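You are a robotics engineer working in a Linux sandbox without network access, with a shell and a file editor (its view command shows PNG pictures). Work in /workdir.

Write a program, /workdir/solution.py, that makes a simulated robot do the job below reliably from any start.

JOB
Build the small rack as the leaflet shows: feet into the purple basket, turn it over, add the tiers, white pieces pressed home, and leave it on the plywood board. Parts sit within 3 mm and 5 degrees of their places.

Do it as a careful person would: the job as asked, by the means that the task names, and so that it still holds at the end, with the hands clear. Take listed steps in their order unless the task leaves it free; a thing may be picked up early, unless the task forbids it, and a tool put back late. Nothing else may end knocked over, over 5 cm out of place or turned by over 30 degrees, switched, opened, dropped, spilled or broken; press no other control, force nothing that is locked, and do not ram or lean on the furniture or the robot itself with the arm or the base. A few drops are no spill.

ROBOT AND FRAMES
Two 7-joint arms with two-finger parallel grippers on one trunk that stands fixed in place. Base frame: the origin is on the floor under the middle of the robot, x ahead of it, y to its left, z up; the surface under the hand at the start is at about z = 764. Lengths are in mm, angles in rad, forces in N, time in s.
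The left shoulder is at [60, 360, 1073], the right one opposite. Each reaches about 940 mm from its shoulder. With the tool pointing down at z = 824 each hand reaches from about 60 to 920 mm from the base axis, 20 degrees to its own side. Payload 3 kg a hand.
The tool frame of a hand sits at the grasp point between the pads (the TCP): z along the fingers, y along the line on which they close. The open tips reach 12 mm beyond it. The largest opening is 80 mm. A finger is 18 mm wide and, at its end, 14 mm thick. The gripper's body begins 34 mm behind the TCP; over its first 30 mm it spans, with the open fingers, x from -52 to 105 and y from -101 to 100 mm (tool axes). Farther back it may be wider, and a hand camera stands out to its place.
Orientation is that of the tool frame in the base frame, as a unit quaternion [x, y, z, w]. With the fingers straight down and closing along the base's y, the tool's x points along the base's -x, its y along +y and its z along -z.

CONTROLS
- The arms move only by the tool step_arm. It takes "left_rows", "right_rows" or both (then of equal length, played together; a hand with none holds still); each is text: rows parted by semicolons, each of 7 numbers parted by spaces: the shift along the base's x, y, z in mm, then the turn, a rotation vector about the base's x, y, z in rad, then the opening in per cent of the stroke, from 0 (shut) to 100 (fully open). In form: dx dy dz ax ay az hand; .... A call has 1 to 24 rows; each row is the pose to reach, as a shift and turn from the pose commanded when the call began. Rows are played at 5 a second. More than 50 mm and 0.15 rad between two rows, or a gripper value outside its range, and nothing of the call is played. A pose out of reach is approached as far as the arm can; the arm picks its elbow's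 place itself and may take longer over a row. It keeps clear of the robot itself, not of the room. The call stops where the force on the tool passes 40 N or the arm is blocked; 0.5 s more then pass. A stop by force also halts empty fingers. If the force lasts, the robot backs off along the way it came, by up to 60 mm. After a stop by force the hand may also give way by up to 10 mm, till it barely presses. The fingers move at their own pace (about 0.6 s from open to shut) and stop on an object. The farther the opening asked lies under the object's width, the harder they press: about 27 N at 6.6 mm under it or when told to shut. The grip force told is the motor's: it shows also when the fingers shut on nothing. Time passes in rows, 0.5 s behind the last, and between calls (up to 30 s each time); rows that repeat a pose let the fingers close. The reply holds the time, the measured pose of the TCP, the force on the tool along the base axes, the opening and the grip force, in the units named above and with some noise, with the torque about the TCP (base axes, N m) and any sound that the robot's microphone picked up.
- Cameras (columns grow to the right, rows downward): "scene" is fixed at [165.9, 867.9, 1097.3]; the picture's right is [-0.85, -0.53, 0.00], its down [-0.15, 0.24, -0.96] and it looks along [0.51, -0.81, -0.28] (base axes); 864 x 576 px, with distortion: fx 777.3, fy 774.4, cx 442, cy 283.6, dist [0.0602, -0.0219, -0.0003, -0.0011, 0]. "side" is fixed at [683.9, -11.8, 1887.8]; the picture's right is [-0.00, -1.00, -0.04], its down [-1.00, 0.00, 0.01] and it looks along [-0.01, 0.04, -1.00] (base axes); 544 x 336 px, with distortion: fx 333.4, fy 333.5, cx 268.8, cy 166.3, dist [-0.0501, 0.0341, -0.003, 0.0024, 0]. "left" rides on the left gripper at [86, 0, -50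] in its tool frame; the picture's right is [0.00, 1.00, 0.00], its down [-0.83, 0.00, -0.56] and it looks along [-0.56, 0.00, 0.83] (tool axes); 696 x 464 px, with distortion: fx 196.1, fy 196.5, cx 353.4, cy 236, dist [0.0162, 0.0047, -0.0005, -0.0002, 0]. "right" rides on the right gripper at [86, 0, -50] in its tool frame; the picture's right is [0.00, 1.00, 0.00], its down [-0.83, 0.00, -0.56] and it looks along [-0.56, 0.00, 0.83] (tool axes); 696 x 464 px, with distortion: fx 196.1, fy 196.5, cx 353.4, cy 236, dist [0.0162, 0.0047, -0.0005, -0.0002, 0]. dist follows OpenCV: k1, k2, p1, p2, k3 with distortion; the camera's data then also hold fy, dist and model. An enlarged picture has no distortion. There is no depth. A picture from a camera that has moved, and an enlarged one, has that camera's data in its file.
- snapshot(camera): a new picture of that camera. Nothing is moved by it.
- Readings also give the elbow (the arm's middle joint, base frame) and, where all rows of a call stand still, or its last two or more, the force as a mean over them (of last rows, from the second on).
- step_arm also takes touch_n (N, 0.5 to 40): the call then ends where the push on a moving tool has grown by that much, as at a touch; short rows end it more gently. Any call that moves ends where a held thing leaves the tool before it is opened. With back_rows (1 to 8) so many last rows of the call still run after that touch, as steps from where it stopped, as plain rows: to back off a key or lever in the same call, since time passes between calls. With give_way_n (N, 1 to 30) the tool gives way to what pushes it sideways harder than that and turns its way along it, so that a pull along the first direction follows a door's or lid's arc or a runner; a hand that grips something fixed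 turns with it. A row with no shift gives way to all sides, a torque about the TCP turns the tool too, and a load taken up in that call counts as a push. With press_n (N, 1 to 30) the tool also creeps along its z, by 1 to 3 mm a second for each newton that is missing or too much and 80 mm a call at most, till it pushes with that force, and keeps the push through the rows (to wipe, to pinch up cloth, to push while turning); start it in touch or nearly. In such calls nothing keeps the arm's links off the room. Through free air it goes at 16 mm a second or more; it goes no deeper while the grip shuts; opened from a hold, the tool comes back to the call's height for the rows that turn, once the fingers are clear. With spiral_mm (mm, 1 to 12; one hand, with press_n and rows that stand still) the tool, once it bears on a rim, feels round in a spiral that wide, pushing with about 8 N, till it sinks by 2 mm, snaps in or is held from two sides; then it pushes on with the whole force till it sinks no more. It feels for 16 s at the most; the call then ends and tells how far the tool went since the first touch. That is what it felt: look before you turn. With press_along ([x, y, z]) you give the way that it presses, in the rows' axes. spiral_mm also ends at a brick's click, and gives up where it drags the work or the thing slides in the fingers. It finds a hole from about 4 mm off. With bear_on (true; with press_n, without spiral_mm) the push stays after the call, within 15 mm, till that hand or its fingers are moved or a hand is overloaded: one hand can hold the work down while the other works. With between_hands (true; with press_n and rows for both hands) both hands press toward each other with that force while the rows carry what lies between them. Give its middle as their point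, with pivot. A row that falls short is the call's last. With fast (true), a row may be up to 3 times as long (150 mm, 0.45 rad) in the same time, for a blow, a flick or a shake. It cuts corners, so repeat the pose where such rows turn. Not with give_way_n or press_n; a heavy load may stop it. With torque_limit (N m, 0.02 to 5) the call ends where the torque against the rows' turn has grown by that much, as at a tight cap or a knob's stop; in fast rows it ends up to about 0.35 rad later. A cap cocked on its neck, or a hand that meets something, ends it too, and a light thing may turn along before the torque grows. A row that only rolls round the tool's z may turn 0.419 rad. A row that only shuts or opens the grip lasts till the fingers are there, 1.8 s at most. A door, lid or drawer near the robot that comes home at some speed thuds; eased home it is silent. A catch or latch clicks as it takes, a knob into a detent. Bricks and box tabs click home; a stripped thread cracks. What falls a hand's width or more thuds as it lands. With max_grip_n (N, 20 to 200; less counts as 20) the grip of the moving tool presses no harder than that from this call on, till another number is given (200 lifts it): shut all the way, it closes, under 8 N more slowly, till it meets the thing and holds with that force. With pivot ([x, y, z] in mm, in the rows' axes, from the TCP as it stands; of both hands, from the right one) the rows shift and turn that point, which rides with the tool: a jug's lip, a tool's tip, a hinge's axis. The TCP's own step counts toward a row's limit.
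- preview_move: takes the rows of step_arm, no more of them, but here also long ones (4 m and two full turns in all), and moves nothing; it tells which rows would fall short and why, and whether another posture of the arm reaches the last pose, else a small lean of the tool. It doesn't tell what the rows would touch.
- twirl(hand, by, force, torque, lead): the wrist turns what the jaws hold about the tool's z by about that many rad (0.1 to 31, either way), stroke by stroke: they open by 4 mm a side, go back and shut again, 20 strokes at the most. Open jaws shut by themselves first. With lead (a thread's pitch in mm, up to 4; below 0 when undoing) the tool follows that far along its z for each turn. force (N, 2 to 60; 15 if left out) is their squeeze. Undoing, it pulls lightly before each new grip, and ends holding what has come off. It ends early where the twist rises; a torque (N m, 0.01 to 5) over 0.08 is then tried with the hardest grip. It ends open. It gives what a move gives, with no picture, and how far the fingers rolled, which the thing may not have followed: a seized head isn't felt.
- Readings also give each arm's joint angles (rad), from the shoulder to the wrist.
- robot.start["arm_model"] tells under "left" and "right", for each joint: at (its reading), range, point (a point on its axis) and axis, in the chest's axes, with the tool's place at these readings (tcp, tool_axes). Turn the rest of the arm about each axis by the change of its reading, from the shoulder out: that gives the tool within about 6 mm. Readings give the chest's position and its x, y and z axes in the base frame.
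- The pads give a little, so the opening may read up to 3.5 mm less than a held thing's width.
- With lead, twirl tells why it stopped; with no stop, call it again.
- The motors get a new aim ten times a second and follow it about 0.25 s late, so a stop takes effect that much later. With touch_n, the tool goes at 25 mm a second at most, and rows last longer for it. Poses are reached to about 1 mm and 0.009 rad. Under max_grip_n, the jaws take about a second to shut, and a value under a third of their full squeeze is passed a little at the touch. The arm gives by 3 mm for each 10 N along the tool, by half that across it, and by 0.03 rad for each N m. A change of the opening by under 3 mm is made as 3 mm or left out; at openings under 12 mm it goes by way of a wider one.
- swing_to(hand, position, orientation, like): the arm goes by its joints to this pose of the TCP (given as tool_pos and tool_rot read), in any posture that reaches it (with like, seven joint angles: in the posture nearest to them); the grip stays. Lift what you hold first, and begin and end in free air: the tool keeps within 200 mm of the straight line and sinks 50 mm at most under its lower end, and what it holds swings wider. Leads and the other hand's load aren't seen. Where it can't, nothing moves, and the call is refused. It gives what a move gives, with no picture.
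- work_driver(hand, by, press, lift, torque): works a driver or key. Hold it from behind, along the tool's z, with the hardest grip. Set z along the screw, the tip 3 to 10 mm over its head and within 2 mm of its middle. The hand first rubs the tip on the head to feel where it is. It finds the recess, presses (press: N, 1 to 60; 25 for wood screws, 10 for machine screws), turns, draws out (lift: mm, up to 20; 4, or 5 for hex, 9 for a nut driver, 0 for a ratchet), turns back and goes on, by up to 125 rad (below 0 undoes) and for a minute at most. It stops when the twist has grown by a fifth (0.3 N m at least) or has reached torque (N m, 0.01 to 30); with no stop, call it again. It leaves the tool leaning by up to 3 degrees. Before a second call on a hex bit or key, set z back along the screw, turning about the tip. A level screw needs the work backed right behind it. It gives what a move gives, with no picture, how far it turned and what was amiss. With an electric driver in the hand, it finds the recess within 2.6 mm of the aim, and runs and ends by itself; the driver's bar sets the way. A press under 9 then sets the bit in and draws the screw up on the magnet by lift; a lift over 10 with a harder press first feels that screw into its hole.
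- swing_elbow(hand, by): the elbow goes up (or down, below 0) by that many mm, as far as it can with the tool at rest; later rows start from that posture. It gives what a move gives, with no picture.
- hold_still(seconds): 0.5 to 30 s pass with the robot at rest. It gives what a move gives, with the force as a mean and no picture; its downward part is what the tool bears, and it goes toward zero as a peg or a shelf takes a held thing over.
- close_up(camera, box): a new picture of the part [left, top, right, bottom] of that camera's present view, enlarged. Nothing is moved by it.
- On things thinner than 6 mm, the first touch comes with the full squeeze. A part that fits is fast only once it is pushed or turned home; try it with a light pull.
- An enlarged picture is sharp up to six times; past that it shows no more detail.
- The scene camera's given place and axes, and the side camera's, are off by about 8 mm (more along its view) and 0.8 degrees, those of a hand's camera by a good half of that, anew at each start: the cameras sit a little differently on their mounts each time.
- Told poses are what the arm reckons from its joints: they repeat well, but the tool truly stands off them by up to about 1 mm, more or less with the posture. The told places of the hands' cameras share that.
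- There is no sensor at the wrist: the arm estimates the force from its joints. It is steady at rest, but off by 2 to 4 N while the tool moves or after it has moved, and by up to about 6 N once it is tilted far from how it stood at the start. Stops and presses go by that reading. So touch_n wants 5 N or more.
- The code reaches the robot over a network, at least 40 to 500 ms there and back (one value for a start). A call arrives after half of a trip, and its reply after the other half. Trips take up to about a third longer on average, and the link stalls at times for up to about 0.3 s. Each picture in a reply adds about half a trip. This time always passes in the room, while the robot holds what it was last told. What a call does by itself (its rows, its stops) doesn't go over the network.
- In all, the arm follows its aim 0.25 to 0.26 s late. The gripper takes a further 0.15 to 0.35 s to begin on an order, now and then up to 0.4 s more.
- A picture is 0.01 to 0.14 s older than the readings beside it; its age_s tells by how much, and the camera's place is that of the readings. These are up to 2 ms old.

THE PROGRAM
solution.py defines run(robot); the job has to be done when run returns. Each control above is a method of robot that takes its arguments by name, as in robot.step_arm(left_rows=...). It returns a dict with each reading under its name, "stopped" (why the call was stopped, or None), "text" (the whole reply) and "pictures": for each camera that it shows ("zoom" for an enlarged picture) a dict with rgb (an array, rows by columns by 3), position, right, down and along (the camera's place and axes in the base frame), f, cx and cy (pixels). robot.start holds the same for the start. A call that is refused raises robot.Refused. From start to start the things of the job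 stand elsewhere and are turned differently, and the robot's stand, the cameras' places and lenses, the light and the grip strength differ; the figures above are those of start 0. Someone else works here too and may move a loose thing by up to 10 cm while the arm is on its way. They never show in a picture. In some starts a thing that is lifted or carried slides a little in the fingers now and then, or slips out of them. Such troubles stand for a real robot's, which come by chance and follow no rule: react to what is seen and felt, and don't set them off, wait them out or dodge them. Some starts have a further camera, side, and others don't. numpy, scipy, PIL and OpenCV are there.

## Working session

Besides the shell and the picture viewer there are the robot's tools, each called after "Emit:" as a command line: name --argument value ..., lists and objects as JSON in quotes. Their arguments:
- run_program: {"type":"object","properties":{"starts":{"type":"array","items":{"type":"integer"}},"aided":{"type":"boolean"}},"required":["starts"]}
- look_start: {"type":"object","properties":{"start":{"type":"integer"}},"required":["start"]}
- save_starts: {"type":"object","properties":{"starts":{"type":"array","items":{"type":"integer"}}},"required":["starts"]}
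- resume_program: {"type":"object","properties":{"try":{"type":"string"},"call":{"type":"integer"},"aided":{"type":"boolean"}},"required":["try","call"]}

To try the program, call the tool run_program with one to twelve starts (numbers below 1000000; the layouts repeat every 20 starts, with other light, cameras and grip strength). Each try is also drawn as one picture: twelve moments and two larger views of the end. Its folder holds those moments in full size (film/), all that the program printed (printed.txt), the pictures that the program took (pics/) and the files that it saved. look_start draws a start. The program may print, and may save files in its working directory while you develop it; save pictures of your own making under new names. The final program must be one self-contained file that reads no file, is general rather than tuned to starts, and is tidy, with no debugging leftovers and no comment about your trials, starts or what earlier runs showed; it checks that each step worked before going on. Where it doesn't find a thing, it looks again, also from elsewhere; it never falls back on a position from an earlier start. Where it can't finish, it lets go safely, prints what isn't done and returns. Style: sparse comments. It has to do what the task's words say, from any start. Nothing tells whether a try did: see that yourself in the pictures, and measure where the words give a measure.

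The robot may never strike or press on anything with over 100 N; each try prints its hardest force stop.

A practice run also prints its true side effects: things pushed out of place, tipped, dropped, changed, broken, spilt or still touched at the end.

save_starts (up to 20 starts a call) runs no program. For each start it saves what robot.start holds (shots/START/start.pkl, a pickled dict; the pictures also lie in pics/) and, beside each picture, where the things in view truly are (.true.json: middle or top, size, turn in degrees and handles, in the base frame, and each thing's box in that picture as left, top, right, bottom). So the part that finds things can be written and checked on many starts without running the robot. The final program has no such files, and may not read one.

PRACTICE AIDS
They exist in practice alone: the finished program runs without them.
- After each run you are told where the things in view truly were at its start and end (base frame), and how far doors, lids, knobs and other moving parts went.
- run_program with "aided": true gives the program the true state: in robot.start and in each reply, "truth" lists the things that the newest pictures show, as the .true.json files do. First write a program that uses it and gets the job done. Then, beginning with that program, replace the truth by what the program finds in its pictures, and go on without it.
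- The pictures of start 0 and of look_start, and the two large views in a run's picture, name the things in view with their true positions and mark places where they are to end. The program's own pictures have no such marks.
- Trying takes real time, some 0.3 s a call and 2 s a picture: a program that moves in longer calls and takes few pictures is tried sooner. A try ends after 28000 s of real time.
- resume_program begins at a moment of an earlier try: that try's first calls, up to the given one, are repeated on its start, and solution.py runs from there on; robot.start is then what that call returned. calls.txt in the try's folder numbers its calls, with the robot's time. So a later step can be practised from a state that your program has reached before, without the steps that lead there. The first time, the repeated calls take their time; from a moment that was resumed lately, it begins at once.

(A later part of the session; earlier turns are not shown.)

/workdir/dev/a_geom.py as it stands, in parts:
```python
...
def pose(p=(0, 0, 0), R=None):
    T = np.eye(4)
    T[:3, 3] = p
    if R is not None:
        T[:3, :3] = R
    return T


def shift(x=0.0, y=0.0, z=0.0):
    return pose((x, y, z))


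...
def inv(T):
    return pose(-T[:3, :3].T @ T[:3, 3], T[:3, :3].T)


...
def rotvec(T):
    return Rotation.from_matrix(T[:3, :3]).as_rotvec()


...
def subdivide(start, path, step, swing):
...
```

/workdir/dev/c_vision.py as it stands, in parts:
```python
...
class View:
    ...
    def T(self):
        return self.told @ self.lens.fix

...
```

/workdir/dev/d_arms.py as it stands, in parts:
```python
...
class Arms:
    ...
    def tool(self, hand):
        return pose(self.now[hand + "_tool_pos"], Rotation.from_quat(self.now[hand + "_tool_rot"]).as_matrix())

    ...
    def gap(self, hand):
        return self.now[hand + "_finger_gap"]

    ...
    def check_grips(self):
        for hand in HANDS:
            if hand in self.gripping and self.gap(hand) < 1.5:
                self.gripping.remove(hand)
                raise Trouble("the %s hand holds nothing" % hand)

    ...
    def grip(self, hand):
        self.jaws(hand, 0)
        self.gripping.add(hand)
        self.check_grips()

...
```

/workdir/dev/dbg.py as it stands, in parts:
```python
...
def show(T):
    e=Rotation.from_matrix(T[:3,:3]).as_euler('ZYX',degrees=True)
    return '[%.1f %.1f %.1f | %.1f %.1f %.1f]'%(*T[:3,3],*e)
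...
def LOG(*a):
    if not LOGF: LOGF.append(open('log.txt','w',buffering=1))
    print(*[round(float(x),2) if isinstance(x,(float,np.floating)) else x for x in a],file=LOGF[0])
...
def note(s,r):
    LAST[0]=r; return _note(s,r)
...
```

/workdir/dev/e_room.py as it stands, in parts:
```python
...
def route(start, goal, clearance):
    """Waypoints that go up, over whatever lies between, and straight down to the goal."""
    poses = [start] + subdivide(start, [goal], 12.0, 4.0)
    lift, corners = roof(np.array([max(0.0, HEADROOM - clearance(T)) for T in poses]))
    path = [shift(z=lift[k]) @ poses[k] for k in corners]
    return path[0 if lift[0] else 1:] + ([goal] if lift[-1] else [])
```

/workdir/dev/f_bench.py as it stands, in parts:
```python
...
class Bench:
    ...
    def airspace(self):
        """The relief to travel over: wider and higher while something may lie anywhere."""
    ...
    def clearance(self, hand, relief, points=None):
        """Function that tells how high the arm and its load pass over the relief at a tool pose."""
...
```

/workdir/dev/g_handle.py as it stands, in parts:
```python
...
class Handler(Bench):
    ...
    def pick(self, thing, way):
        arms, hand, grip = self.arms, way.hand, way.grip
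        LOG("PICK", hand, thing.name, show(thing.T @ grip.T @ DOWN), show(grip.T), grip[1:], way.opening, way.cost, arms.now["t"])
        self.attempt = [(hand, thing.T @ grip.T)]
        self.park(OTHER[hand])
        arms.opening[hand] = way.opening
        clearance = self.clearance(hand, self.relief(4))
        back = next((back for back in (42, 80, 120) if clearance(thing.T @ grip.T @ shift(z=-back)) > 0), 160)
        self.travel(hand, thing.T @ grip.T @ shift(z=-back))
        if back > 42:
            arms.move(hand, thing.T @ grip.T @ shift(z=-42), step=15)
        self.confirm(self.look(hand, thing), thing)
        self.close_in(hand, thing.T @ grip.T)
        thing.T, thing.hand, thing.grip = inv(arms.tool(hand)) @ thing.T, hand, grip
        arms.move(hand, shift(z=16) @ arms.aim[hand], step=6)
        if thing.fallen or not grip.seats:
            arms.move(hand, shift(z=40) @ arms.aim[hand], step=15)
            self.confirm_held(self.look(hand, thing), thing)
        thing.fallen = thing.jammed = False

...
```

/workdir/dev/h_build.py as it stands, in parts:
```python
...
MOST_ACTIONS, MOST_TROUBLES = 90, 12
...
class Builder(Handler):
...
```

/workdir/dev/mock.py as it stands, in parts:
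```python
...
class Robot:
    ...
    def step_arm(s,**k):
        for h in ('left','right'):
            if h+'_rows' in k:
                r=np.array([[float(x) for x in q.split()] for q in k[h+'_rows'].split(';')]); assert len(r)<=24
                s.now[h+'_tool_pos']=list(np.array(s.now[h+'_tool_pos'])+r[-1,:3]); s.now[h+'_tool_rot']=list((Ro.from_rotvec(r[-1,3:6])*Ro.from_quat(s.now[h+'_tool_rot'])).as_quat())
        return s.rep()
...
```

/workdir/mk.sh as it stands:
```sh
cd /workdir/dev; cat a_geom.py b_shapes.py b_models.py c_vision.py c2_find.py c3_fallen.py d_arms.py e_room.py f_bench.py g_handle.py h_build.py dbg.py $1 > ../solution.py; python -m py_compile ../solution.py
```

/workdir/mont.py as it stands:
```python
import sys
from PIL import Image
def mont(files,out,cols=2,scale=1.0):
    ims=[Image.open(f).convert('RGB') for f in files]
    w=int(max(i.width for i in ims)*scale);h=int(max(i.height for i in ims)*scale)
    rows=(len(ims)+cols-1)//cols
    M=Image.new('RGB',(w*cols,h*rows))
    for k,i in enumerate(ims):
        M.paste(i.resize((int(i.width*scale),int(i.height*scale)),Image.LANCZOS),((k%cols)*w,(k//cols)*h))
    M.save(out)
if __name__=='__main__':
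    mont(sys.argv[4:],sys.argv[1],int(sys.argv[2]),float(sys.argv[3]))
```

```bash
cd /workdir; for s in 30 36; do echo == $s; grep -v -E "^      #|  push|^calibrate |^piece |^choose|^gap" runs/015_start$s/log.txt | cut -c1-170 | sed -n '8,200p'; done
```

```text
== 30
board [736.0 207.0 772.2 | 90.0 0.0 0.0]
PICK left foot [814.8 384.4 818.9 | -0.1 -0.1 -0.3] [0.0 0.0 34.0 | 180.0 0.0 180.0] (6, 0.0, True) 30 35.49 83.1
confirm foot [815.2 384.6 784.0 | -0.1 -0.1 -0.1] 0.96 v027_left
SEAT left foot [755.1 124.9 833.6 | -0.2 -0.2 0.2] 646.11 121.2
held foot [-0.4 0.1 -0.0 | 0.2 0.0 -0.2] [0.98] v028_left
confirm purple [755.1 209.5 772.1 | 89.8 0.1 180.0] 0.9 v028_left
held foot [0.1 0.3 -0.1 | 0.1 0.0 -0.0] [0.95] v029_left
confirm purple [755.2 209.7 772.3 | 89.9 0.1 -180.0] 0.87 v029_left
misfit foot [0.3 -0.2 -0.1 | 0.0 0.1 -0.0] 0.99 0.94 [755.9 209.6 772.4 | 89.7 0.1 179.9] v030_left
PICK left foot [813.7 35.4 821.1 | 0.2 -21.1 -0.6] [-0.8 0.0 36.0 | 180.0 21.0 180.0] (6, 12.6, True) 30 56.37 152.8
confirm foot [815.1 34.7 784.4 | -0.1 -0.2 -0.0] 0.94 v032_left
SEAT left foot [755.4 295.2 834.7 | -0.3 -21.5 -0.0] 546.45 165.8
held foot [0.3 0.1 0.4 | 0.1 -0.0 1.3] [0.95] v033_left
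confirm purple [755.6 209.9 772.3 | 89.9 -0.1 180.0] 0.92 v033_left
held foot [-0.3 0.1 -0.3 | 0.2 -0.1 0.0] [0.95] v034_left
confirm purple [755.7 209.8 772.4 | 89.9 -0.1 180.0] 0.88 v034_left
misfit foot [0.3 -0.2 0.6 | 0.0 0.3 1.4] 0.92 0.95 [756.4 209.9 772.2 | 90.3 0.1 179.9] v035_left
PICK left purple [755.9 295.0 833.1 | 0.3 -0.1 -0.1] [85.0 -0.0 -61.0 | -90.0 0.0 0.0] (6, 0.0, False) 30 30.83 197.5
confirm purple [756.4 209.9 772.5 | 90.4 -0.5 179.8] 0.8 v037_left
held purple [-0.3 0.1 1.2 | 0.2 0.2 -1.9] [0.85] v038_left
HAND OVER left purple [606.0 7.0 1032.2 | 153.2 11.6 -80.8] [618.2 -47.6 1133.1 | 121.4 -76.1 129.7] [0.0 55.5 -8.0 | -180.0 0.0 -171.0] 214.0
held purple [0.3 -0.3 -1.7 | -0.1 0.2 -2.1] [0.88] v039_right
held purple [-0.1 -0.1 0.4 | -0.0 -0.1 0.3] [0.89] v040_right
  unwound right
held purple [-0.6 -0.5 -0.7 | -0.1 -0.3 -0.9] [0.84] v041_right
set down stopped in row 7 (right hand): the force on the tool changed by as much as was asked; the commanded pose now lies on the row's line, as far along as the tool got
confirm purple [660.8 177.3 845.0 | 90.2 0.1 -0.3] 0.92 v042_right
PICK left side [815.7 504.3 853.4 | -0.0 -7.2 -0.2] [0.3 0.0 69.2 | 180.0 7.0 180.0] (6, 4.2, True) 30 39.03 261.2
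confirm side [815.5 504.6 784.0 | -0.1 -0.1 -0.0] 0.95 v043_left
SEAT left side [661.1 261.6 913.8 | -0.1 -7.5 -0.2] 496.27 281.6
held side [0.1 -0.1 0.2 | 0.3 -0.1 -0.5] [0.97] v044_left
confirm purple [661.0 176.0 844.5 | 90.1 0.0 -0.4] 0.99 v044_left
held side [0.1 -0.7 -0.7 | 0.1 0.1 0.1] [0.95] v045_left
confirm purple [661.0 176.0 844.8 | 90.1 0.2 -0.4] 1.0 v045_left
misfit side [-0.1 -0.3 0.3 | 0.1 -0.0 0.1] 0.94 0.95 [660.8 176.0 844.7 | 89.8 0.1 -0.1] v046_left
PICK right side [815.7 -144.1 853.9 | 0.1 -13.9 -0.1] [0.5 0.0 70.0 | 180.0 14.0 180.0] (6, 8.4, True) 30 44.47 311.0
confirm side [815.0 -144.3 784.4 | 0.1 0.1 -0.1] 0.93 v048_right
SEAT right side [660.2 89.8 914.9 | -0.3 -14.0 -0.4] 625.68 330.9
held side [-0.1 -0.7 0.9 | 0.4 0.0 -0.4] [0.88] v049_right
confirm purple [661.0 176.7 844.3 | 90.0 -0.0 0.0] 0.95 v049_right
held side [0.2 0.1 -0.7 | -0.0 -0.2 0.0] [0.9] v050_right
confirm purple [661.0 176.9 844.4 | 90.0 -0.1 -0.1] 0.93 v050_right
misfit side [-0.1 0.2 0.3 | 0.0 -0.2 -0.5] 0.94 0.93 [660.6 175.1 844.5 | 90.1 -0.2 -0.1] v051_left
PICK left pink [592.1 484.8 809.7 | -90.1 -0.3 9.2] [0.0 55.5 -8.0 | 0.0 0.0 171.0] (16, 0.0, True) 40 36.53 369.7
confirm pink [647.2 484.6 818.5 | 89.9 0.1 -0.1] 0.97 v053_left
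SEAT left pink [604.4 175.1 938.8 | -90.0 0.1 9.0] 461.04 385.6
held pink [0.4 0.1 -0.3 | 0.1 0.0 0.7] [0.92] v054_left
confirm purple [660.8 175.2 843.9 | 89.9 -0.1 -0.2] 0.92 v054_left
held pink [-0.4 0.1 -0.1 | 0.2 -0.0 0.2] [0.92] v055_left
misfit pink [0.3 -0.2 -0.3 | -0.1 0.2 0.4] 0.95 0.94 [661.7 175.0 845.0 | 90.0 -0.2 -0.5] v056_left
PICK left side [816.2 564.4 853.8 | 0.0 -14.1 -0.2] [0.5 0.0 70.0 | 180.0 14.0 180.0] (6, 8.4, True) 30 44.31 416.8
confirm side [815.4 564.5 784.0 | -0.1 -0.2 -0.0] 0.94 v058_left
SEAT left side [660.7 259.4 1017.4 | -0.1 -14.4 -0.1] 488.91 431.2
held side [-0.5 0.3 0.2 | 0.1 0.0 0.1] [0.92] v059_left
confirm purple [661.7 174.9 844.2 | 90.0 0.0 -0.4] 0.97 v059_left
held side [0.5 0.0 -0.2 | 0.0 0.2 -0.0] [0.93] v060_left
confirm purple [661.4 175.1 844.3 | 90.0 0.0 -0.4] 0.96 v060_left
misfit side [-0.1 -0.1 0.6 | 0.1 -0.6 -0.0] 0.95 0.93 [661.2 174.6 844.4 | 89.8 0.0 -0.1] v061_left
PICK right side [815.2 -84.1 855.3 | 0.2 -20.9 -0.2] [0.5 0.0 70.7 | 180.0 21.0 180.0] (6, 12.6, True) 30 50.76 460.7
confirm side [815.4 -83.8 784.1 | 0.1 0.1 -0.1] 0.92 v063_right
SEAT right side [661.3 89.4 1017.3 | -0.3 -21.0 0.0] 618.73 480.5
held side [0.2 -0.0 -0.4 | 0.6 -0.1 1.0] [0.85] v064_right
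confirm purple [660.9 175.7 844.9 | 90.0 0.0 0.1] 0.91 v064_right
held side [0.1 0.4 -0.1 | -0.2 0.1 -0.3] [0.84] v065_right
confirm purple [660.9 175.9 844.6 | 90.0 -0.0 0.1] 0.86 v065_right
misfit side [0.3 0.2 -0.4 | 0.0 0.1 0.0] 0.91 0.92 [661.0 175.1 844.8 | 90.2 -0.1 -0.2] v066_left
PICK left blue [591.7 -64.6 810.1 | -89.9 0.1 9.3] [0.0 55.5 -8.0 | 0.0 0.0 171.0] (16, 0.0, True) 40 32.4 518.2
confirm blue [646.6 -65.2 818.6 | 89.9 0.1 -0.1] 0.97 v068_left
SEAT left blue [605.0 175.3 1041.3 | -89.7 -0.2 9.1] 484.36 534.1
held blue [-0.7 0.9 -0.7 | 0.1 0.0 0.9] [0.9] v069_left
confirm purple [661.9 175.0 844.5 | 90.3 0.0 -0.5] 0.91 v069_left
held blue [0.8 0.1 0.4 | -0.1 -0.0 0.0] [0.9] v070_left
misfit blue [-0.2 0.6 0.4 | 0.2 -0.2 -0.4] 0.95 0.95 [661.4 174.8 844.7 | 90.2 0.0 -0.1] v071_left
PICK left handle [815.4 444.2 824.4 | -0.2 -6.9 0.0] [0.5 0.0 39.7 | 180.0 7.0 180.0] (6, 4.2, True) 30 38.16 565.4
confirm handle [815.5 444.6 784.3 | -0.1 -0.2 0.0] 0.98 v073_left
SEAT left handle [661.1 259.9 1088.2 | 0.1 -7.4 -0.0] 538.19 580.5
held handle [-0.1 0.2 0.1 | 0.3 -0.1 0.6] [0.93] v074_left
confirm purple [661.9 175.3 844.7 | 90.4 -0.1 -0.4] 0.95 v074_left
held handle [-0.0 -0.0 -0.1 | 0.1 0.1 0.1] [0.96] v075_left
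confirm purple [661.8 175.5 844.9 | 90.4 -0.1 -0.4] 0.95 v075_left
misfit handle [-0.2 -0.2 0.7 | 0.1 0.4 1.0] 0.92 0.9 [661.7 175.0 844.2 | 90.7 0.2 -0.1] v076_left
PICK right handle [815.4 -24.5 827.3 | 0.0 -28.0 0.0] [1.0 0.0 42.1 | 180.0 28.0 180.0] (6, 16.8, True) 30 59.45 614.4
confirm handle [815.4 -24.0 784.5 | 0.1 0.0 -0.1] 0.91 v078_right
SEAT right handle [663.2 90.2 1091.3 | 0.9 -28.2 -0.1] 617.7 637.1
held handle [-0.4 -0.5 0.8 | 0.0 0.4 0.6] [0.8] v079_right
confirm purple [661.2 176.3 844.1 | 90.8 0.1 0.0] 0.91 v079_right
held handle [0.0 0.5 -0.1 | 0.1 -0.2 -0.0] [0.86] v080_right
confirm purple [660.9 176.0 844.1 | 90.7 0.1 0.1] 0.84 v080_right
misfit handle [-0.2 0.4 0.4 | 0.0 -0.0 0.1] 0.96 0.91 [660.7 175.9 844.3 | 91.0 -0.0 -0.2] v081_left
end 683.1 966
== 36
board [734.0 108.0 772.1 | 90.0 0.0 0.0]
PICK left foot [816.2 284.5 818.3 | -0.0 -7.0 0.1] [-0.1 0.0 34.7 | 180.0 7.0 180.0] (6, 4.2, True) 30 38.17 80.7
confirm foot [815.0 284.8 784.6 | -0.0 0.1 -0.0] 0.95 v027_left
SEAT left foot [755.8 194.6 833.9 | -0.1 -6.8 0.3] 605.83 118.2
held foot [0.4 0.6 0.1 | 0.1 -0.0 1.7] [1.] v028_left
confirm purple [755.0 109.6 772.3 | 89.9 0.1 180.0] 0.8 v028_left
held foot [0.4 0.2 -0.0 | 0.1 0.1 0.0] [0.98] v029_left
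confirm purple [754.3 109.8 773.0 | 90.0 0.0 -179.8] 0.78 v029_left
misfit foot [0.4 0.2 0.3 | 0.1 -0.2 0.5] 0.91 0.92 [754.0 103.7 772.6 | 89.1 -0.0 179.9] v030_left
PICK right foot [815.0 -65.8 819.7 | -0.1 -21.0 0.0] [-0.8 0.0 36.0 | 180.0 21.0 180.0] (6, 12.6, True) 30 51.95 145.4
confirm foot [815.9 -65.7 783.3 | -0.1 -0.0 -0.1] 0.92 v032_right
SEAT right foot [752.1 18.6 835.8 | -1.2 -21.0 -0.1] 645.58 165.0
held foot [-0.0 0.0 -0.3 | 0.2 0.1 0.9] [0.91] v033_right
confirm purple [754.8 103.4 771.4 | 88.9 -0.0 -180.0] 0.82 v033_right
held foot [0.0 0.1 0.2 | -0.1 -0.1 0.1] [0.91] v034_right
confirm purple [755.1 103.5 771.4 | 88.9 0.1 179.9] 0.82 v034_right
misfit foot [0.4 -0.1 -0.0 | 0.0 -0.1 -0.5] 0.99 0.86 [754.3 104.1 772.7 | 88.9 -0.1 -179.9] v035_left
PICK left purple [756.1 189.0 833.7 | -1.1 0.1 0.1] [85.0 -0.0 -61.0 | -90.0 0.0 0.0] (6, 0.0, False) 30 31.91 203.1
confirm purple [754.8 104.2 772.4 | 89.0 -0.2 180.0] 0.83 v037_left
held purple [-0.1 -0.7 1.5 | -0.0 0.3 -1.9] [0.62 0.43 0.58 0.61] v038_left
TROUBLE the purple part was not made out in the hand heard: snap
SET ASIDE purple [648.8 148.0 772.4 | 89.9 0.0 -179.7]
set down stopped in row 13 (left hand): the force on the tool changed by as much as was asked; the commanded pose now lies on the row's line, as far along as the tool got
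spot purple [(0.35, '[648.1 129.4 804.4 | 90.8 -0.5 -3.2]'), (0.9, '[649.4 148.6 772.6 | 89.7 0.1 179.8]')]
sight purple [649.4 148.6 772.6 | 89.7 0.1 179.8] 0.9 v039_left
spot purple [(0.21, '[635.9 148.5 820.1 | 89.5 0.7 0.4]'), (0.86, '[649.1 148.8 772.5 | 89.8 -0.0 -179.8]')]
sight purple [649.1 148.8 772.5 | 89.8 -0.0 -179.8] 0.86 v043_left
PICK left purple [649.4 233.8 833.5 | -0.2 -0.0 0.0] [85.0 -0.0 -61.0 | -90.0 0.0 0.0] (6, 0.0, False) 30 26.19 268.7
confirm purple [648.9 148.8 772.4 | 89.9 -0.2 180.0] 0.86 v047_left
held purple [-0.3 0.4 0.3 | 0.1 0.2 -3.4] [0.49 0.49 0.5  0.67] v048_left
HAND OVER left purple [604.0 -92.0 1032.1 | 153.1 12.0 -79.9] [616.5 -146.9 1132.1 | 124.6 -76.2 126.6] [0.0 55.5 -8.0 | -180.0 0.0 -171.0] 288.2
held purple [-2.0 -1.4 -0.2 | -0.3 0.1 -0.6] [0.88] v049_right
held purple [-0.1 0.5 0.4 | 0.1 -0.1 0.4] [0.89] v050_right
  unwound right
held purple [-0.0 -2.5 0.4 | 0.3 -0.7 -0.5] [0.87] v051_right
set down stopped in row 7 (right hand): the force on the tool changed by as much as was asked; the commanded pose now lies on the row's line, as far along as the tool got
confirm purple [649.8 68.8 844.0 | 90.0 -0.1 -0.1] 0.95 v052_right
PICK left side [815.5 404.9 853.6 | -0.1 -7.2 -0.2] [-0.3 -0.0 69.2 | 0.0 7.0 180.0] (6, 4.2, True) 30 38.12 337.8
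confirm side [815.0 404.6 784.7 | -180.0 -0.1 0.0] 0.88 v053_left
SEAT left side [649.5 153.6 913.8 | -0.1 -7.0 0.1] 514.97 357.6
held side [0.1 0.1 0.2 | -0.1 -0.1 0.3] [0.94] v054_left
confirm purple [649.0 69.8 844.7 | 90.1 0.1 -0.0] 0.96 v054_left
held side [0.1 0.2 -0.3 | 0.1 0.1 0.1] [0.94] v055_left
confirm purple [648.9 70.0 844.8 | 90.1 0.2 -0.1] 0.97 v055_left
misfit side [-0.1 -0.2 0.4 | 0.1 -0.2 0.1] 0.94 0.92 [649.3 70.0 844.5 | 89.7 0.3 0.2] v056_left
PICK right side [815.9 -245.8 852.4 | -0.2 -6.9 -0.2] [0.3 0.0 69.2 | 180.0 7.0 180.0] (6, 4.2, True) 30 38.6 385.4
confirm side [815.6 -245.5 783.6 | -0.1 0.1 -0.1] 0.92 v058_right
SEAT right side [649.8 -14.7 914.3 | -0.3 -7.0 -0.3] 576.22 404.2
held side [-0.0 0.1 0.5 | -0.0 -0.0 0.3] [0.94] v059_right
confirm purple [649.9 69.4 843.4 | 89.6 0.1 0.2] 0.95 v059_right
held side [-0.0 0.3 -0.4 | 0.0 0.0 -0.1] [0.95] v060_right
confirm purple [649.9 69.5 843.5 | 89.7 -0.0 0.1] 0.95 v060_right
misfit side [0.1 -0.1 -0.1 | -0.0 -0.2 0.2] 0.9 0.91 [649.0 70.2 844.4 | 89.9 0.1 0.2] v061_left
PICK left pink [592.0 384.8 810.1 | -90.0 0.1 8.9] [0.0 55.5 -8.0 | 0.0 0.0 171.0] (16, 0.0, True) 40 32.45 439.1
confirm pink [647.2 384.7 818.6 | 90.0 -0.0 0.1] 0.93 v063_left
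SEAT left pink [593.3 70.1 938.1 | -89.9 -0.1 9.1] 494.57 453.9
held pink [0.5 0.7 0.1 | -0.3 -0.0 0.2] [0.89] v064_left
confirm purple [649.2 70.2 844.3 | 89.9 -0.0 -0.1] 0.83 v064_left
held pink [-0.5 0.0 -0.2 | 0.1 0.1 0.1] [0.93] v065_left
misfit pink [0.1 0.1 -0.1 | -0.0 0.1 0.0] 0.95 0.89 [648.7 69.9 844.7 | 89.8 -0.1 -0.0] v066_left
PICK left side [815.7 464.9 853.6 | 0.1 -7.1 -0.1] [0.3 0.0 69.2 | 180.0 7.0 180.0] (6, 4.2, True) 30 38.51 483.2
confirm side [815.4 464.5 784.3 | -0.0 0.1 -0.1] 0.9 v068_left
SEAT left side [648.7 154.5 1015.9 | -0.4 -6.9 0.3] 531.57 497.1
held side [0.3 0.3 0.1 | 0.0 -0.1 -0.0] [0.93] v069_left
confirm purple [648.6 69.8 844.6 | 89.8 0.1 -0.1] 0.92 v069_left
held side [-0.3 -0.1 -0.3 | -0.0 0.1 0.0] [0.92] v070_left
confirm purple [648.9 69.7 844.6 | 89.8 0.1 -0.1] 0.93 v070_left
misfit side [-0.1 0.2 0.8 | 0.0 -0.4 0.3] 0.83 0.87 [649.0 69.7 844.7 | 89.5 0.1 -0.0] v071_left
PICK right side [815.7 -185.7 852.7 | -0.1 -7.1 -0.2] [0.3 0.0 69.2 | 180.0 7.0 180.0] (6, 4.2, True) 30 40.92 525.7
confirm side [815.8 -185.5 783.6 | -0.1 0.0 -0.0] 0.92 v073_right
SEAT right side [648.8 -15.4 1016.4 | -0.8 -6.9 -0.1] 590.61 545.9
held side [-0.1 -0.2 0.4 | 0.4 -0.0 0.3] [0.9] v074_right
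confirm purple [650.0 69.1 844.1 | 89.4 0.1 -0.0] 0.92 v074_right
held side [0.3 0.3 -0.2 | 0.1 0.2 -0.0] [0.95] v075_right
confirm purple [649.8 69.4 844.1 | 89.4 0.0 -0.0] 0.92 v075_right
misfit side [0.1 0.1 0.4 | -0.1 -0.3 0.3] 0.91 0.86 [649.6 70.4 844.8 | 89.2 -0.1 0.0] v076_left
PICK right blue [592.2 -165.4 809.6 | 89.9 -0.1 -9.1] [0.0 55.5 -8.0 | -180.0 0.0 -171.0] (16, 0.0, True) 40 29.1 583.5
confirm blue [647.6 -166.1 817.7 | 89.8 0.0 -0.0] 0.91 v078_right
SEAT right blue [594.9 70.7 1040.8 | 89.0 -0.1 -9.2] 596.35 603.0
held blue [0.2 -2.2 0.5 | 0.3 0.0 -0.3] [0.83] v079_right
confirm purple [652.2 69.4 843.8 | 88.9 -0.0 -0.5] 0.9 v079_right
held blue [-0.2 -0.4 -0.7 | -0.0 -0.0 0.0] [0.85] v080_right
misfit blue [-0.1 0.6 0.6 | 0.0 -0.1 -0.3] 0.89 0.89 [650.1 70.5 844.7 | 88.9 0.0 -0.0] v081_left
PICK left handle [816.2 344.5 822.5 | 0.0 -0.0 0.2] [0.0 0.0 39.0 | 180.0 0.0 180.0] (6, 0.0, True) 30 36.34 641.3
confirm handle [815.3 344.8 784.7 | -0.0 0.1 0.0] 0.85 v083_left
SEAT left handle [651.8 154.4 1087.6 | -0.7 0.0 0.0] 582.53 656.2
held handle [0.2 -1.0 -0.1 | -0.4 0.2 -0.4] [0.93] v084_left
confirm purple [650.5 70.9 845.4 | 89.0 -0.1 -0.3] 0.93 v084_left
held handle [0.3 0.3 -0.5 | -0.2 -0.2 0.0] [0.97] v085_left
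confirm purple [650.1 71.1 845.4 | 89.1 -0.1 -0.2] 0.92 v085_left
misfit handle [0.3 -0.1 -0.5 | 0.1 -0.0 -0.9] 0.81 0.84 [650.4 69.9 844.9 | 88.9 -0.0 -0.1] v086_left
PICK right handle [816.5 -126.0 824.2 | -0.2 -14.0 0.3] [0.9 0.0 40.5 | 180.0 14.0 180.0] (6, 8.4, True) 30 44.97 687.9
confirm handle [815.8 -125.7 783.4 | -0.1 0.1 0.0] 0.98 v088_right
SEAT right handle [649.0 -15.5 1089.4 | -1.3 -14.2 0.4] 587.63 708.2
held handle [-0.1 -0.4 1.0 | 0.3 1.4 -0.6] [0.86] v089_right
confirm purple [651.5 69.6 843.6 | 88.8 0.0 -0.1] 0.92 v089_right
held handle [0.3 0.0 -0.2 | 0.0 0.1 0.1] [0.81] v090_right
confirm purple [651.6 69.5 843.6 | 88.8 0.1 -0.1] 0.9 v090_right
misfit handle [0.2 0.1 0.4 | 0.0 -0.5 -0.3] 0.94 0.9 [650.8 70.8 844.8 | 89.0 -0.2 -0.0] v091_left
end 755.5 1068
```

```bash
cd /workdir; ls runs/015_start36 | grep -E "v03[78]|v04[78]"; python mont.py tmp/m.png 2 0.9 runs/015_start36/v037_left_purple.jpg runs/015_start36/v048_left_held.jpg runs/015_start30/v037_left_purple.jpg runs/015_start30/v038_left_held.jpg
```

```text
v037_left.pkl
v037_left_purple.jpg
v038_left.pkl
v047_left.pkl
v047_left_purple.jpg
v048_left.pkl
v048_left_held.jpg
```

View /workdir/tmp/m.png

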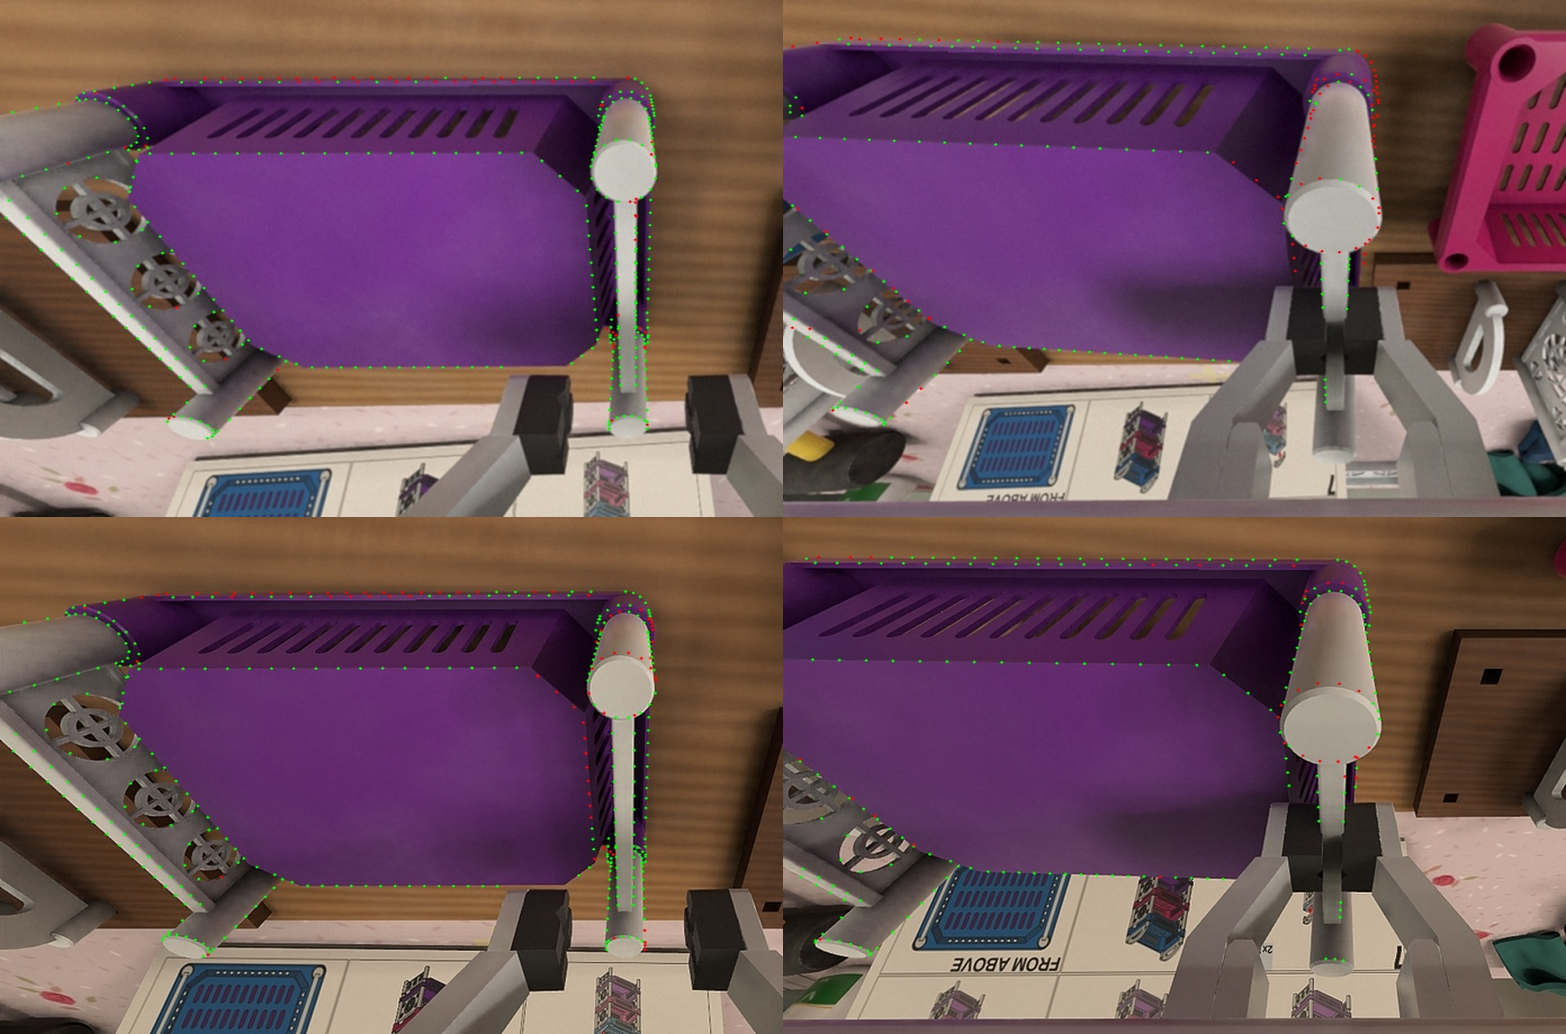

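```bash
cd /workdir; sed -i 's/        if thing.fallen or not grip.seats:/        if thing.fallen:/' dev/g_handle.py; grep -l -i -E "slip|left the|holds nothing|DROPPED" runs/*/log.txt runs/*/printed.txt 2>/dev/null; grep -h -i -E "slip|left the" runs/*/log.txt runs/*/printed.txt | cut -c1-420 | head -12; ls tmp | head -50
```

```text
runs/012_start34/log.txt
runs/013_start1/log.txt
runs/013_start13/log.txt
runs/013_start2/log.txt
runs/012_start34/printed.txt
      #234 t417 r p[ 444. -102.  923.] e[ -76.5 -222.1 -170.3] a[0.1 0.1 0.5] F[-0.  1. -3.] gap0.0 st352 q[ 1.9 -0.1 -1.3  2.6 -0.5  0.5 -0.6] EXTRA ['stopped in row 4 (right hand): the held thing left the tool; the commanded pose is now the measured one']
TROUBLE stopped in row 4 (right hand): the held thing left the tool; the commanded pose is now the measured one heard: snap
Trouble: stopped in row 4 (right hand): the held thing left the tool; the commanded pose is now the measured one
f00.png
f01.png
f02.png
f03.png
f04.png
f05.png
f06.png
f07.png
f08.png
f09.png
f10.png
f11.png
f12.png
f13.png
f14.png
f15.png
fix_27_left.pkl
fix_27_right.pkl
fix_28_left.pkl
fix_28_right.pkl
fix_30_left.pkl
fix_30_right.pkl
m.png
m0.png
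m1.png
m2.png
mock
scenes.pkl
t.py
t1.py
t2.py
t3.py
t4.py
t5.py
t6.py
```

```bash
cd /workdir; grep -n -B8 -A14 "held thing left the tool; the commanded pose is now the measured one'" runs/012_start34/log.txt | cut -c1-200; echo; grep -n -i -E "held|SEAT|PICK" runs/014_start30/log.txt | sed -n '30,46p' | cut -c1-160; ls dev/old; sed -n 1,60p dev/old/*drop* 2>/dev/null | cut -c1-200
```

```text
319-      #228 t408 r p[ 435. -115.  852.] e[ 0.4 -0.3  0. ] a[ 0.2 -0.  -0.5] F[ 1.  1. -0.] gap38.2 st335 q[ 1.6  0.2 -0.9  2.6  0.3  0.2 -1.2] 
320-confirm blue [496.2 -114.7 818.7 | 89.9 0.0 0.1] 0.87 v060_right
321-      #230 t409 r p[ 437. -115.  834.] e[ 0.3 -0.5 -0.4] a[ 0.2  0.  -0.4] F[1. 1. 1.] gap38.2 st339 q[ 1.4  0.3 -0.7  2.6  0.4  0.2 -1.2] 
322-      #231 t411 r p[ 441. -115.  810.] e[ 0.6 -0.3 -0.4] a[ 0.3 -0.1 -0.4] F[-0.  2. -1.] gap38.2 st346 q[ 1.3  0.3 -0.6  2.6  0.5  0.2 -1.3] 
323-      #232 t414 r p[ 441. -115.  810.] e[ 0.6 -0.3 -0.2] a[-0.3 -0.3 -0.4] F[-1.  2. -1.] gap9.0 st346 q[ 1.3  0.4 -0.6  2.6  0.5  0.2 -1.3] 
324-gap 9.0
325-      #233 t415 r p[ 441. -115.  826.] e[ 0.3  0.1 -0.7] a[-0.1 -0.1 -0.4] F[-0.  1. -1.] gap9.0 st343 q[ 1.4  0.3 -0.7  2.6  0.4  0.2 -1.3] 
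326-SEAT right 7 [455.2 119.6 1040.4 | 89.2 0.2 -9.0] 540.2 415.1
327:      #234 t417 r p[ 444. -102.  923.] e[ -76.5 -222.1 -170.3] a[0.1 0.1 0.5] F[-0.  1. -3.] gap0.0 st352 q[ 1.9 -0.1 -1.3  2.6 -0.5  0.5 -0.6] EXTRA ['stopped in row 4 (right hand): the held thin
328-TROUBLE stopped in row 4 (right hand): the held thing left the tool; the commanded pose is now the measured one heard: snap
329-      #239 t421 l p[ 380.  529. 1172.] e[0.2 0.3 0.3] a[0. 0. 0.] F[ 1. -1. -0.] gap24.2 st411 q[-0.1 -0.7 -0.3  2.4 -0.2  1.4 -0.3] 
330-DROPPED blue [498.8 -102.1 930.9 | 90.0 -0.2 0.5] heard: snap
331-      #240 t423 r p[ 444. -102.  923.] e[ 0.1 -0.2  0. ] a[0.1 0.1 0. ] F[ 0.  1. -2.] gap24.2 st352 q[ 1.9 -0.1 -1.3  2.6 -0.5  0.5 -0.6] 
332-      #241 t426 r p[ 438. -103. 1078.] e[ 0.2 -0.2 -0.1] a[-0.1 -0.2 -0.1] F[0. 3. 0.] gap24.2 st473 q[ 1.6 -0.3 -1.   2.2 -0.1  1.3  0.7] 
333-spot blue [447.9 -109.3 817.7 | 89.3 -0.1 -0.3] [0.0, 0.89, 0.58]
334-      #243 t429 r p[ 433. -110.  979.] e[ 0.  0. -0.] a[-0.1 -0.2  0. ] F[-1.  3.  1.] gap24.2 st427 q[ 1.6 -0.1 -1.1  2.3  0.   1.1  0.5] 
335-spot blue [448.1 -108.9 818.1 | 89.5 -0.1 -0.0] [0.0, 0.9, 0.31]
336-PICK right blue [392.6 -108.4 810.1 | 89.5 -0.1 -9.0] 312.02 429.3
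337-      #245 t434 r p[ 386. -109.  852.] e[ 0.3 -0.2 -0. ] a[0.2 0.  0. ] F[ 1.  2. -0.] gap37.8 st300 q[ 1.7  0.1 -1.   2.8 -0.1  0.2 -0.8] 
338-confirm blue [447.5 -108.7 818.5 | 89.4 -0.0 -0.1] 0.88 v067_right
339-      #247 t436 r p[ 388. -109.  834.] e[ 0.2 -0.5 -0.4] a[ 0.2  0.1 -0.1] F[-0.  1. -0.] gap37.8 st304 q[ 1.5  0.2 -0.8  2.8  0.1  0.1 -1. ] 
340-      #248 t438 r p[ 392. -109.  810.] e[ 0.1 -0.4 -0.6] a[ 0.2  0.1 -0.1] F[1. 2. 1.] gap37.8 st312 q[ 1.3  0.3 -0.5  2.7  0.3  0.1 -1.1] 
341-      #249 t439 r p[ 392. -109.  810.] e[ 0.1 -0.4 -0.5] a[ 0.  -0.  -0.1] F[1. 2. 2.] gap9.0 st312 q[ 1.3  0.3 -0.6  2.7  0.3  0.1 -1.1] 

307:PICK right side [815.1 -84.4 855.3 | 0.1 -21.0 -0.3] [0.5 0.0 70.7 | 180.0 21.0 180.0] (6, 12.6, True) 30 50.79 452.0
316:SEAT right side [665.5 90.3 1017.4 | -0.2 -20.8 0.0] 622.84 471.2
318:held side [0.1 0.7 0.1 | 0.0 -0.2 0.7] [0.86] v064_right
321:held side [0.1 -0.2 -0.1 | 0.5 0.1 0.2] [0.82] v065_right
344:PICK left blue [591.7 -64.7 810.1 | -90.0 0.1 9.3] [0.0 55.5 -8.0 | 0.0 0.0 171.0] (16, 0.0, True) 40 32.41 508.2
352:SEAT left blue [609.6 176.3 1040.1 | -89.7 -0.1 9.0] 488.03 523.6
354:held blue [3.2 0.5 -0.2 | -0.5 -0.4 0.7] [0.65, 0.59] v069_left
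358:held blue [-16.2 0.2 -1.6 | -0.1 -5.2 -0.1] [0.61, 0.69] v070_left
b_models_param.py
exp2.py
exp3.py
exp_drop.py
g_build_v1.py
g_main.py
lib0.py
lib1.py
measure0.py
measure1.py
test1.py
def drop_on_way(b,hand,path,share):
    a=b.arms; rows=subdivide(a.aim[hand],path,45,8); k=max(0,int(share*len(rows)))
    rows=rows[:k+2]
    txt=";".join("%.2f %.2f %.2f %.5f %.5f %.5f %.1f"%(*(T[:3,3]-a.aim[hand][:3,3]),*rotvec(T@inv(a.aim[hand])),0 if i<k-2 else 22) for i,T in enumerate(rows))
    r=a.note(a.robot.step_arm(**{hand+'_rows':txt})); a.aim[hand]=a.tool(hand); a.opening[hand]=18
    LOG('drop',k,len(rows),show(a.tool(hand)),r['text'][-200:].replace('\n',' | '))
def run(robot):
    b=Builder(robot); STATE(b); a=b.arms
    rng=np.random.default_rng(int(abs(robot.start['left_tool_pos'][0])*10))
    b.survey(); b.rack=b.named('purple')[0]
    site=b.site()
    for n,kind in enumerate(('foot','foot','side','side','side','side','handle','handle')):
        parts=[p for p in b.named(kind) if not p.lost]
        sgn=1 if n%2==0 else -1
        parts=[p for p in parts if (p.T[1,3]-b.board[1,3])*sgn>0]; part=parts[rng.integers(len(parts))]
        try:
            _,hand,grip=b.easiest(part,None,b.relief(6))
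            b.pick(hand,part,grip)
        except Exception as e:
            LOG('skip',e); part.lost=True; continue
        goal=shift(*(b.rack.T[:2,3]+(0,85*sgn)),b.level+(100 if kind=='foot' else 190))@pose(R=a.aim[hand][:3,:3])
        path=route(a.aim[hand],goal,b.clearance(hand,b.relief(16)))
        drop_on_way(b,hand,path,rng.uniform(0.1,0.9))
        part.T,part.hand,part.lost=a.tool(hand)@part.T,None,True
        b.things.remove(part)
        LOG('DROPPED',kind,show(part.T),NV[0]+1)
        for f in ((0,-30,0),(0,5,0),(60,0,0),(-60,0,0)):
            try:
                b.peer(hand,np.r_[part.T[:2,3],b.level],300,attitude(*f))
            except Trouble as e: LOG('peer',e)
            a.close_up(hand,lattice((-150,150),(-150,150),(0,60),pitch=400)+np.r_[part.T[:2,3],b.level])
        pickle.dump(dict(board=b.board,ground=b.ground),open('board.pkl','wb'))
```

```bash
cd /workdir; sed -n '344,360p' runs/014_start30/log.txt | cut -c1-190; grep -n -A9 "PICK left blue" runs/015_start30/log.txt | cut -c1-190; grep -h "^held" runs/01[0-5]*/log.txt | awk '{gsub(/\[/,"");  if ($3*$3+$4*$4+$5*$5>9) print}' | cut -c1-120 | head -20
```

```text
PICK left blue [591.7 -64.7 810.1 | -90.0 0.1 9.3] [0.0 55.5 -8.0 | 0.0 0.0 171.0] (16, 0.0, True) 40 32.41 508.2
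      #256 t516 l p[585. -64. 851.] e[ 0.1  0.4 -0.4] a[ 0.3  0.2 -0. ] F[-0.  0.  1.] gap40.0 st564 w[ 11.  35. -41.] q[ 17.  39.  25. 102. -34.  39. -28.] 
confirm blue [646.7 -65.1 818.4 | 89.9 0.1 -0.1] 0.95 v068_left
      #258 t518 l p[588. -65. 834.] e[0.2 0.2 0.6] a[-0.  -0.   0.1] F[-1.  0.  1.] gap40.0 st566 w[ 11.  33. -41.] q[ 18.  41.  24. 102. -35.  38. -27.] 
      #259 t520 l p[591. -64. 810.] e[-0.   0.6 -0.2] a[-0.  -0.   0.1] F[-0.  1.  1.] gap40.0 st571 w[ 11.  33. -41.] q[ 19.  44.  22. 100. -36.  36. -27.] 
      #260 t522 l p[591. -64. 810.] e[-0.   0.6 -0.1] a[-0.  -0.   0.1] F[-0.  1.  2.] gap9.2 st571 w[ 11.  33. -41.] q[ 19.  44.  22. 100. -36.  36. -27.] 
gap 9.2
      #261 t524 l p[591. -64. 826.] e[-0.   0.7 -0.2] a[-0.  -0.   0.1] F[-1.  0.  0.] gap9.2 st569 w[ 11.  33. -41.] q[ 18.  42.  23. 101. -35.  37. -27.] 
SEAT left blue [609.6 176.3 1040.1 | -89.7 -0.1 9.0] 488.03 523.6
      #262 t528 l p[ 674.  176. 1093.] e[-0.3  0.5 -0.4] a[0.  0.  0.1] F[-0. -1.  0.] gap9.2 st564 w[  3.  57. -70.] q[ -7.  12.  27. 104. -10.  57. -67.] 
held blue [3.2 0.5 -0.2 | -0.5 -0.4 0.7] [0.65, 0.59] v069_left
confirm purple [665.4 175.5 843.7 | 90.1 0.1 -0.1] 0.94 v069_left
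      #264 t532 l p[ 609.  173. 1088.] e[ 0.1 -0.1  0.5] a[0.3 0.3 0.1] F[ 0. -1.  0.] gap9.2 st505 w[  5.  53. -67.] q[ -8.   0.  28. 118.  -5.  53. -68.] 
      #265 t533 l p[ 610.  173. 1058.] e[0.9 0.3 1.8] a[-0.2 -0.   0.1] F[1. 1. 3.] gap9.2 st492 w[  5.  48. -67.] q[ -8.   2.  27. 121.  -6.  48. -67.] 
held blue [-16.2 0.2 -1.6 | -0.1 -5.2 -0.1] [0.61, 0.69] v070_left
      #267 t536 l p[ 609.  190. 1054.] e[0.4 0.8 0.8] a[-0.3  0.   0.2] F[-0. -0.  1.] gap9.4 st492 w[ 11.  50. -63.] q[ -7.   2.  27. 121. -12.  50. -63.] 
      #268 t538 l p[ 609.  190. 1050.] e[0.2 0.3 1.9] a[-0.6 -0.2  0.3] F[-0.  1.  4.] gap9.4 st489 w[ 11.  49. -63.] q[ -7.   2.  27. 121. -12.  49. -63.] 
340:PICK left blue [591.7 -64.6 810.1 | -89.9 0.1 9.3] [0.0 55.5 -8.0 | 0.0 0.0 171.0] (16, 0.0, True) 40 32.4 518.2
341-      #255 t526 l p[584. -64. 852.] e[-0.6  0.4 -0. ] a[-0.1  0.4 -0.1] F[-1.  0.  1.] gap40.0 st563 w[ 10.  34. -41.] q[ 16.  39.  26. 102. -34.  39. -28.] 
342-confirm blue [646.6 -65.2 818.6 | 89.9 0.1 -0.1] 0.97 v068_left
343-      #257 t528 l p[587. -65. 835.] e[ 0.  -0.3  0.5] a[0.1 0.2 0.1] F[ 0. -1.  1.] gap40.0 st567 w[ 10.  34. -41.] q[ 17.  41.  25. 101. -36.  38. -27.] 
344-      #258 t530 l p[591. -65. 810.] e[-0.1 -0.1  0.1] a[0.1 0.2 0.1] F[-1.  0.  1.] gap40.0 st572 w[ 10.  34. -41.] q[ 18.  44.  23. 100. -37.  37. -26.] 
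345-      #259 t532 l p[591. -64. 811.] e[0.1 0.7 0.7] a[-0.2  0.1  0.1] F[-1.  0.  1.] gap9.0 st571 w[ 10.  33. -42.] q[ 18.  44.  23. 100. -37.  36. -26.] 
346-gap 9.0
347-      #260 t534 l p[591. -64. 826.] e[-0.4  0.8 -0. ] a[-0.2  0.2  0.1] F[ 0.  0. -0.] gap9.2 st569 w[ 10.  33. -42.] q[ 17.  42.  24. 101. -36.  37. -27.] 
348-SEAT left blue [605.0 175.3 1041.3 | -89.7 -0.2 9.1] 484.36 534.1
349-      #261 t538 l p[ 670.  176. 1095.] e[0.3 1.  0.5] a[-0.2  0.2  0.2] F[-0. -0.  1.] gap9.2 st561 w[  3.  57. -70.] q[ -9.  11.  28. 104.  -9.  58. -67.] 
held purple -2.8 -0.2 5.4 | -0.2 -3.8 -0.2] 0.89 v036_right
held purple -2.4 0.5 3.5 | 0.0 -3.2 -0.4] 0.88 v036_right
held purple -1.6 -1.0 6.0 | 0.4 -3.0 -0.3] 0.93 v036_right
held purple -1.7 1.0 4.4 | -0.0 -2.5 0.1] 0.93 v036_right
held purple -2.8 -0.7 4.2 | -0.0 -2.8 -0.3] 0.88 v036_right
held purple -3.3 0.3 5.5 | 0.3 -3.1 -0.2] 0.89 v036_right
held purple 1.5 0.6 -3.0 | -0.4 0.6 -1.4] 0.9 v038_right
held purple -2.3 -0.1 4.7 | -0.0 -2.6 -0.1] 0.87 v036_right
held purple -3.1 0.0 1.1 | -0.0 -1.3 -0.3] 0.91 v036_right
held handle 0.3 0.3 -6.8 | -0.2 -0.4 -0.6] 0.76 v076_right
held purple -0.9 -1.0 5.9 | 0.3 -2.7 -0.2] 0.91 v036_right
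held purple -2.2 -0.3 3.2 | -0.1 -1.5 -0.5] 0.85 v036_right
held handle -0.5 0.8 -4.4 | 0.1 -0.9 -0.1] 0.91 v077_right
held purple -1.6 1.4 6.3 | -0.5 -3.5 0.0] 0.89 v041_right
held purple -0.1 2.7 -1.4 | 0.0 0.6 -1.2] 0.87 v043_right
held blue 3.2 0.5 -0.2 | -0.5 -0.4 0.7] 0.65, 0.59] v069_left
held blue -16.2 0.2 -1.6 | -0.1 -5.2 -0.1] 0.61, 0.69] v070_left
```

```bash
cd /workdir; cat > dev/inject.py <<'E'
# development only: provokes drops and off-centre grips to exercise the recovery
MOST_TROUBLES=40; MOST_ACTIONS=160
PLAN=dict(drop=0.3,slide=0.15,most=4,kinds=None)
INJ=dict(rng=None,armed=None,n=0)
_pick0=Builder.pick; _close0=Builder.close_in; _travel0=Builder.travel
def pick(s,t,w):
    if INJ['rng'] is None: INJ['rng']=np.random.default_rng(int(abs(s.arms.robot.start['pictures']['scene']['position'][0])*1000)+SALT)
    r=INJ['rng'].random(); INJ['armed']=None; INJ['slide']=None
    if INJ['n']<PLAN['most'] and not t.fallen and not getattr(t,'hit',0) and (PLAN['kinds'] is None or t.name in PLAN['kinds']):
        if r<PLAN['drop']: INJ['armed']=(t,INJ['rng'].uniform(0.1,0.9)); t.hit=1; INJ['n']+=1
        elif r<PLAN['drop']+PLAN['slide']:
            g=INJ['rng']; INJ['slide']=shift(x=g.choice([-1,1])*g.uniform(8,40 if t.name in ('pink','blue') else 20),z=-g.uniform(0,3)); t.hit=1
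    INJ['thing']=t
    _pick0(s,t,w)
    if INJ['slide'] is not None: t.T=INJ['slide']@t.T; LOG('INJECT slide',t.name,show(INJ['slide']))
    INJ['slide']=None
def close_in(s,h,T):
    _close0(s,h,T if INJ.get('slide') is None else T@INJ['slide'])
def travel(s,h,goal):
    if INJ['armed'] and INJ['armed'][0].hand==h:
        t,share=INJ['armed']; INJ['armed']=None; a=s.arms
        rows=subdivide(a.aim[h],route(a.aim[h],goal,s.clearance(h,s.airspace())),45,8); k=int(share*len(rows)); rows=(rows+rows[-1:]*2)[:min(k+3,22)]
        def txt(rows,op): return ";".join("%.2f %.2f %.2f %.5f %.5f %.5f %.1f"%(*(T[:3,3]-a.aim[h][:3,3]),*rotvec(T@inv(a.aim[h])),o) for T,o in zip(rows,op))
        wide=(t.grip.width+16)/0.8
        a.note(a.robot.step_arm(**{h+'_rows':txt(rows,[0 if i<len(rows)-3 else wide for i in range(len(rows))])})); a.aim[h]=a.tool(h)
        LOG('INJECT drop',t.name,show(a.tool(h)@t.T))
        a.note(a.robot.step_arm(**{h+'_rows':txt([a.aim[h]]*3,[0]*3)}))
        a.check_grips(); LOG('INJECT still held',a.gap(h))
    _travel0(s,h,goal)
Builder.pick=pick; Builder.close_in=close_in; Builder.travel=travel
SALT=0
E
sh mk.sh inject.py; cat > show.sh <<'E'
# show.sh run [first-line]: the log of a run without the routine lines
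grep -v -E "^      #|  push|^calibrate|^piece|^choose|^gap|^overview|^board|^  trials" runs/$1/log.txt | grep -v -E "^(confirm .* (0\.[7-9][0-9]?|1\.0) v|held .*\[(0\.[89][0-9]?|1\.)\] v|misfit .* 0\.[7-9][0-9]? 0\.[7-9])" | sed -e 's/stopped in row/row/; s/; the commanded pose.*//; s/the force on the tool changed by as much as was asked/touch/' | cut -c1-${2:-150}
E
```

```text
(no output)
```

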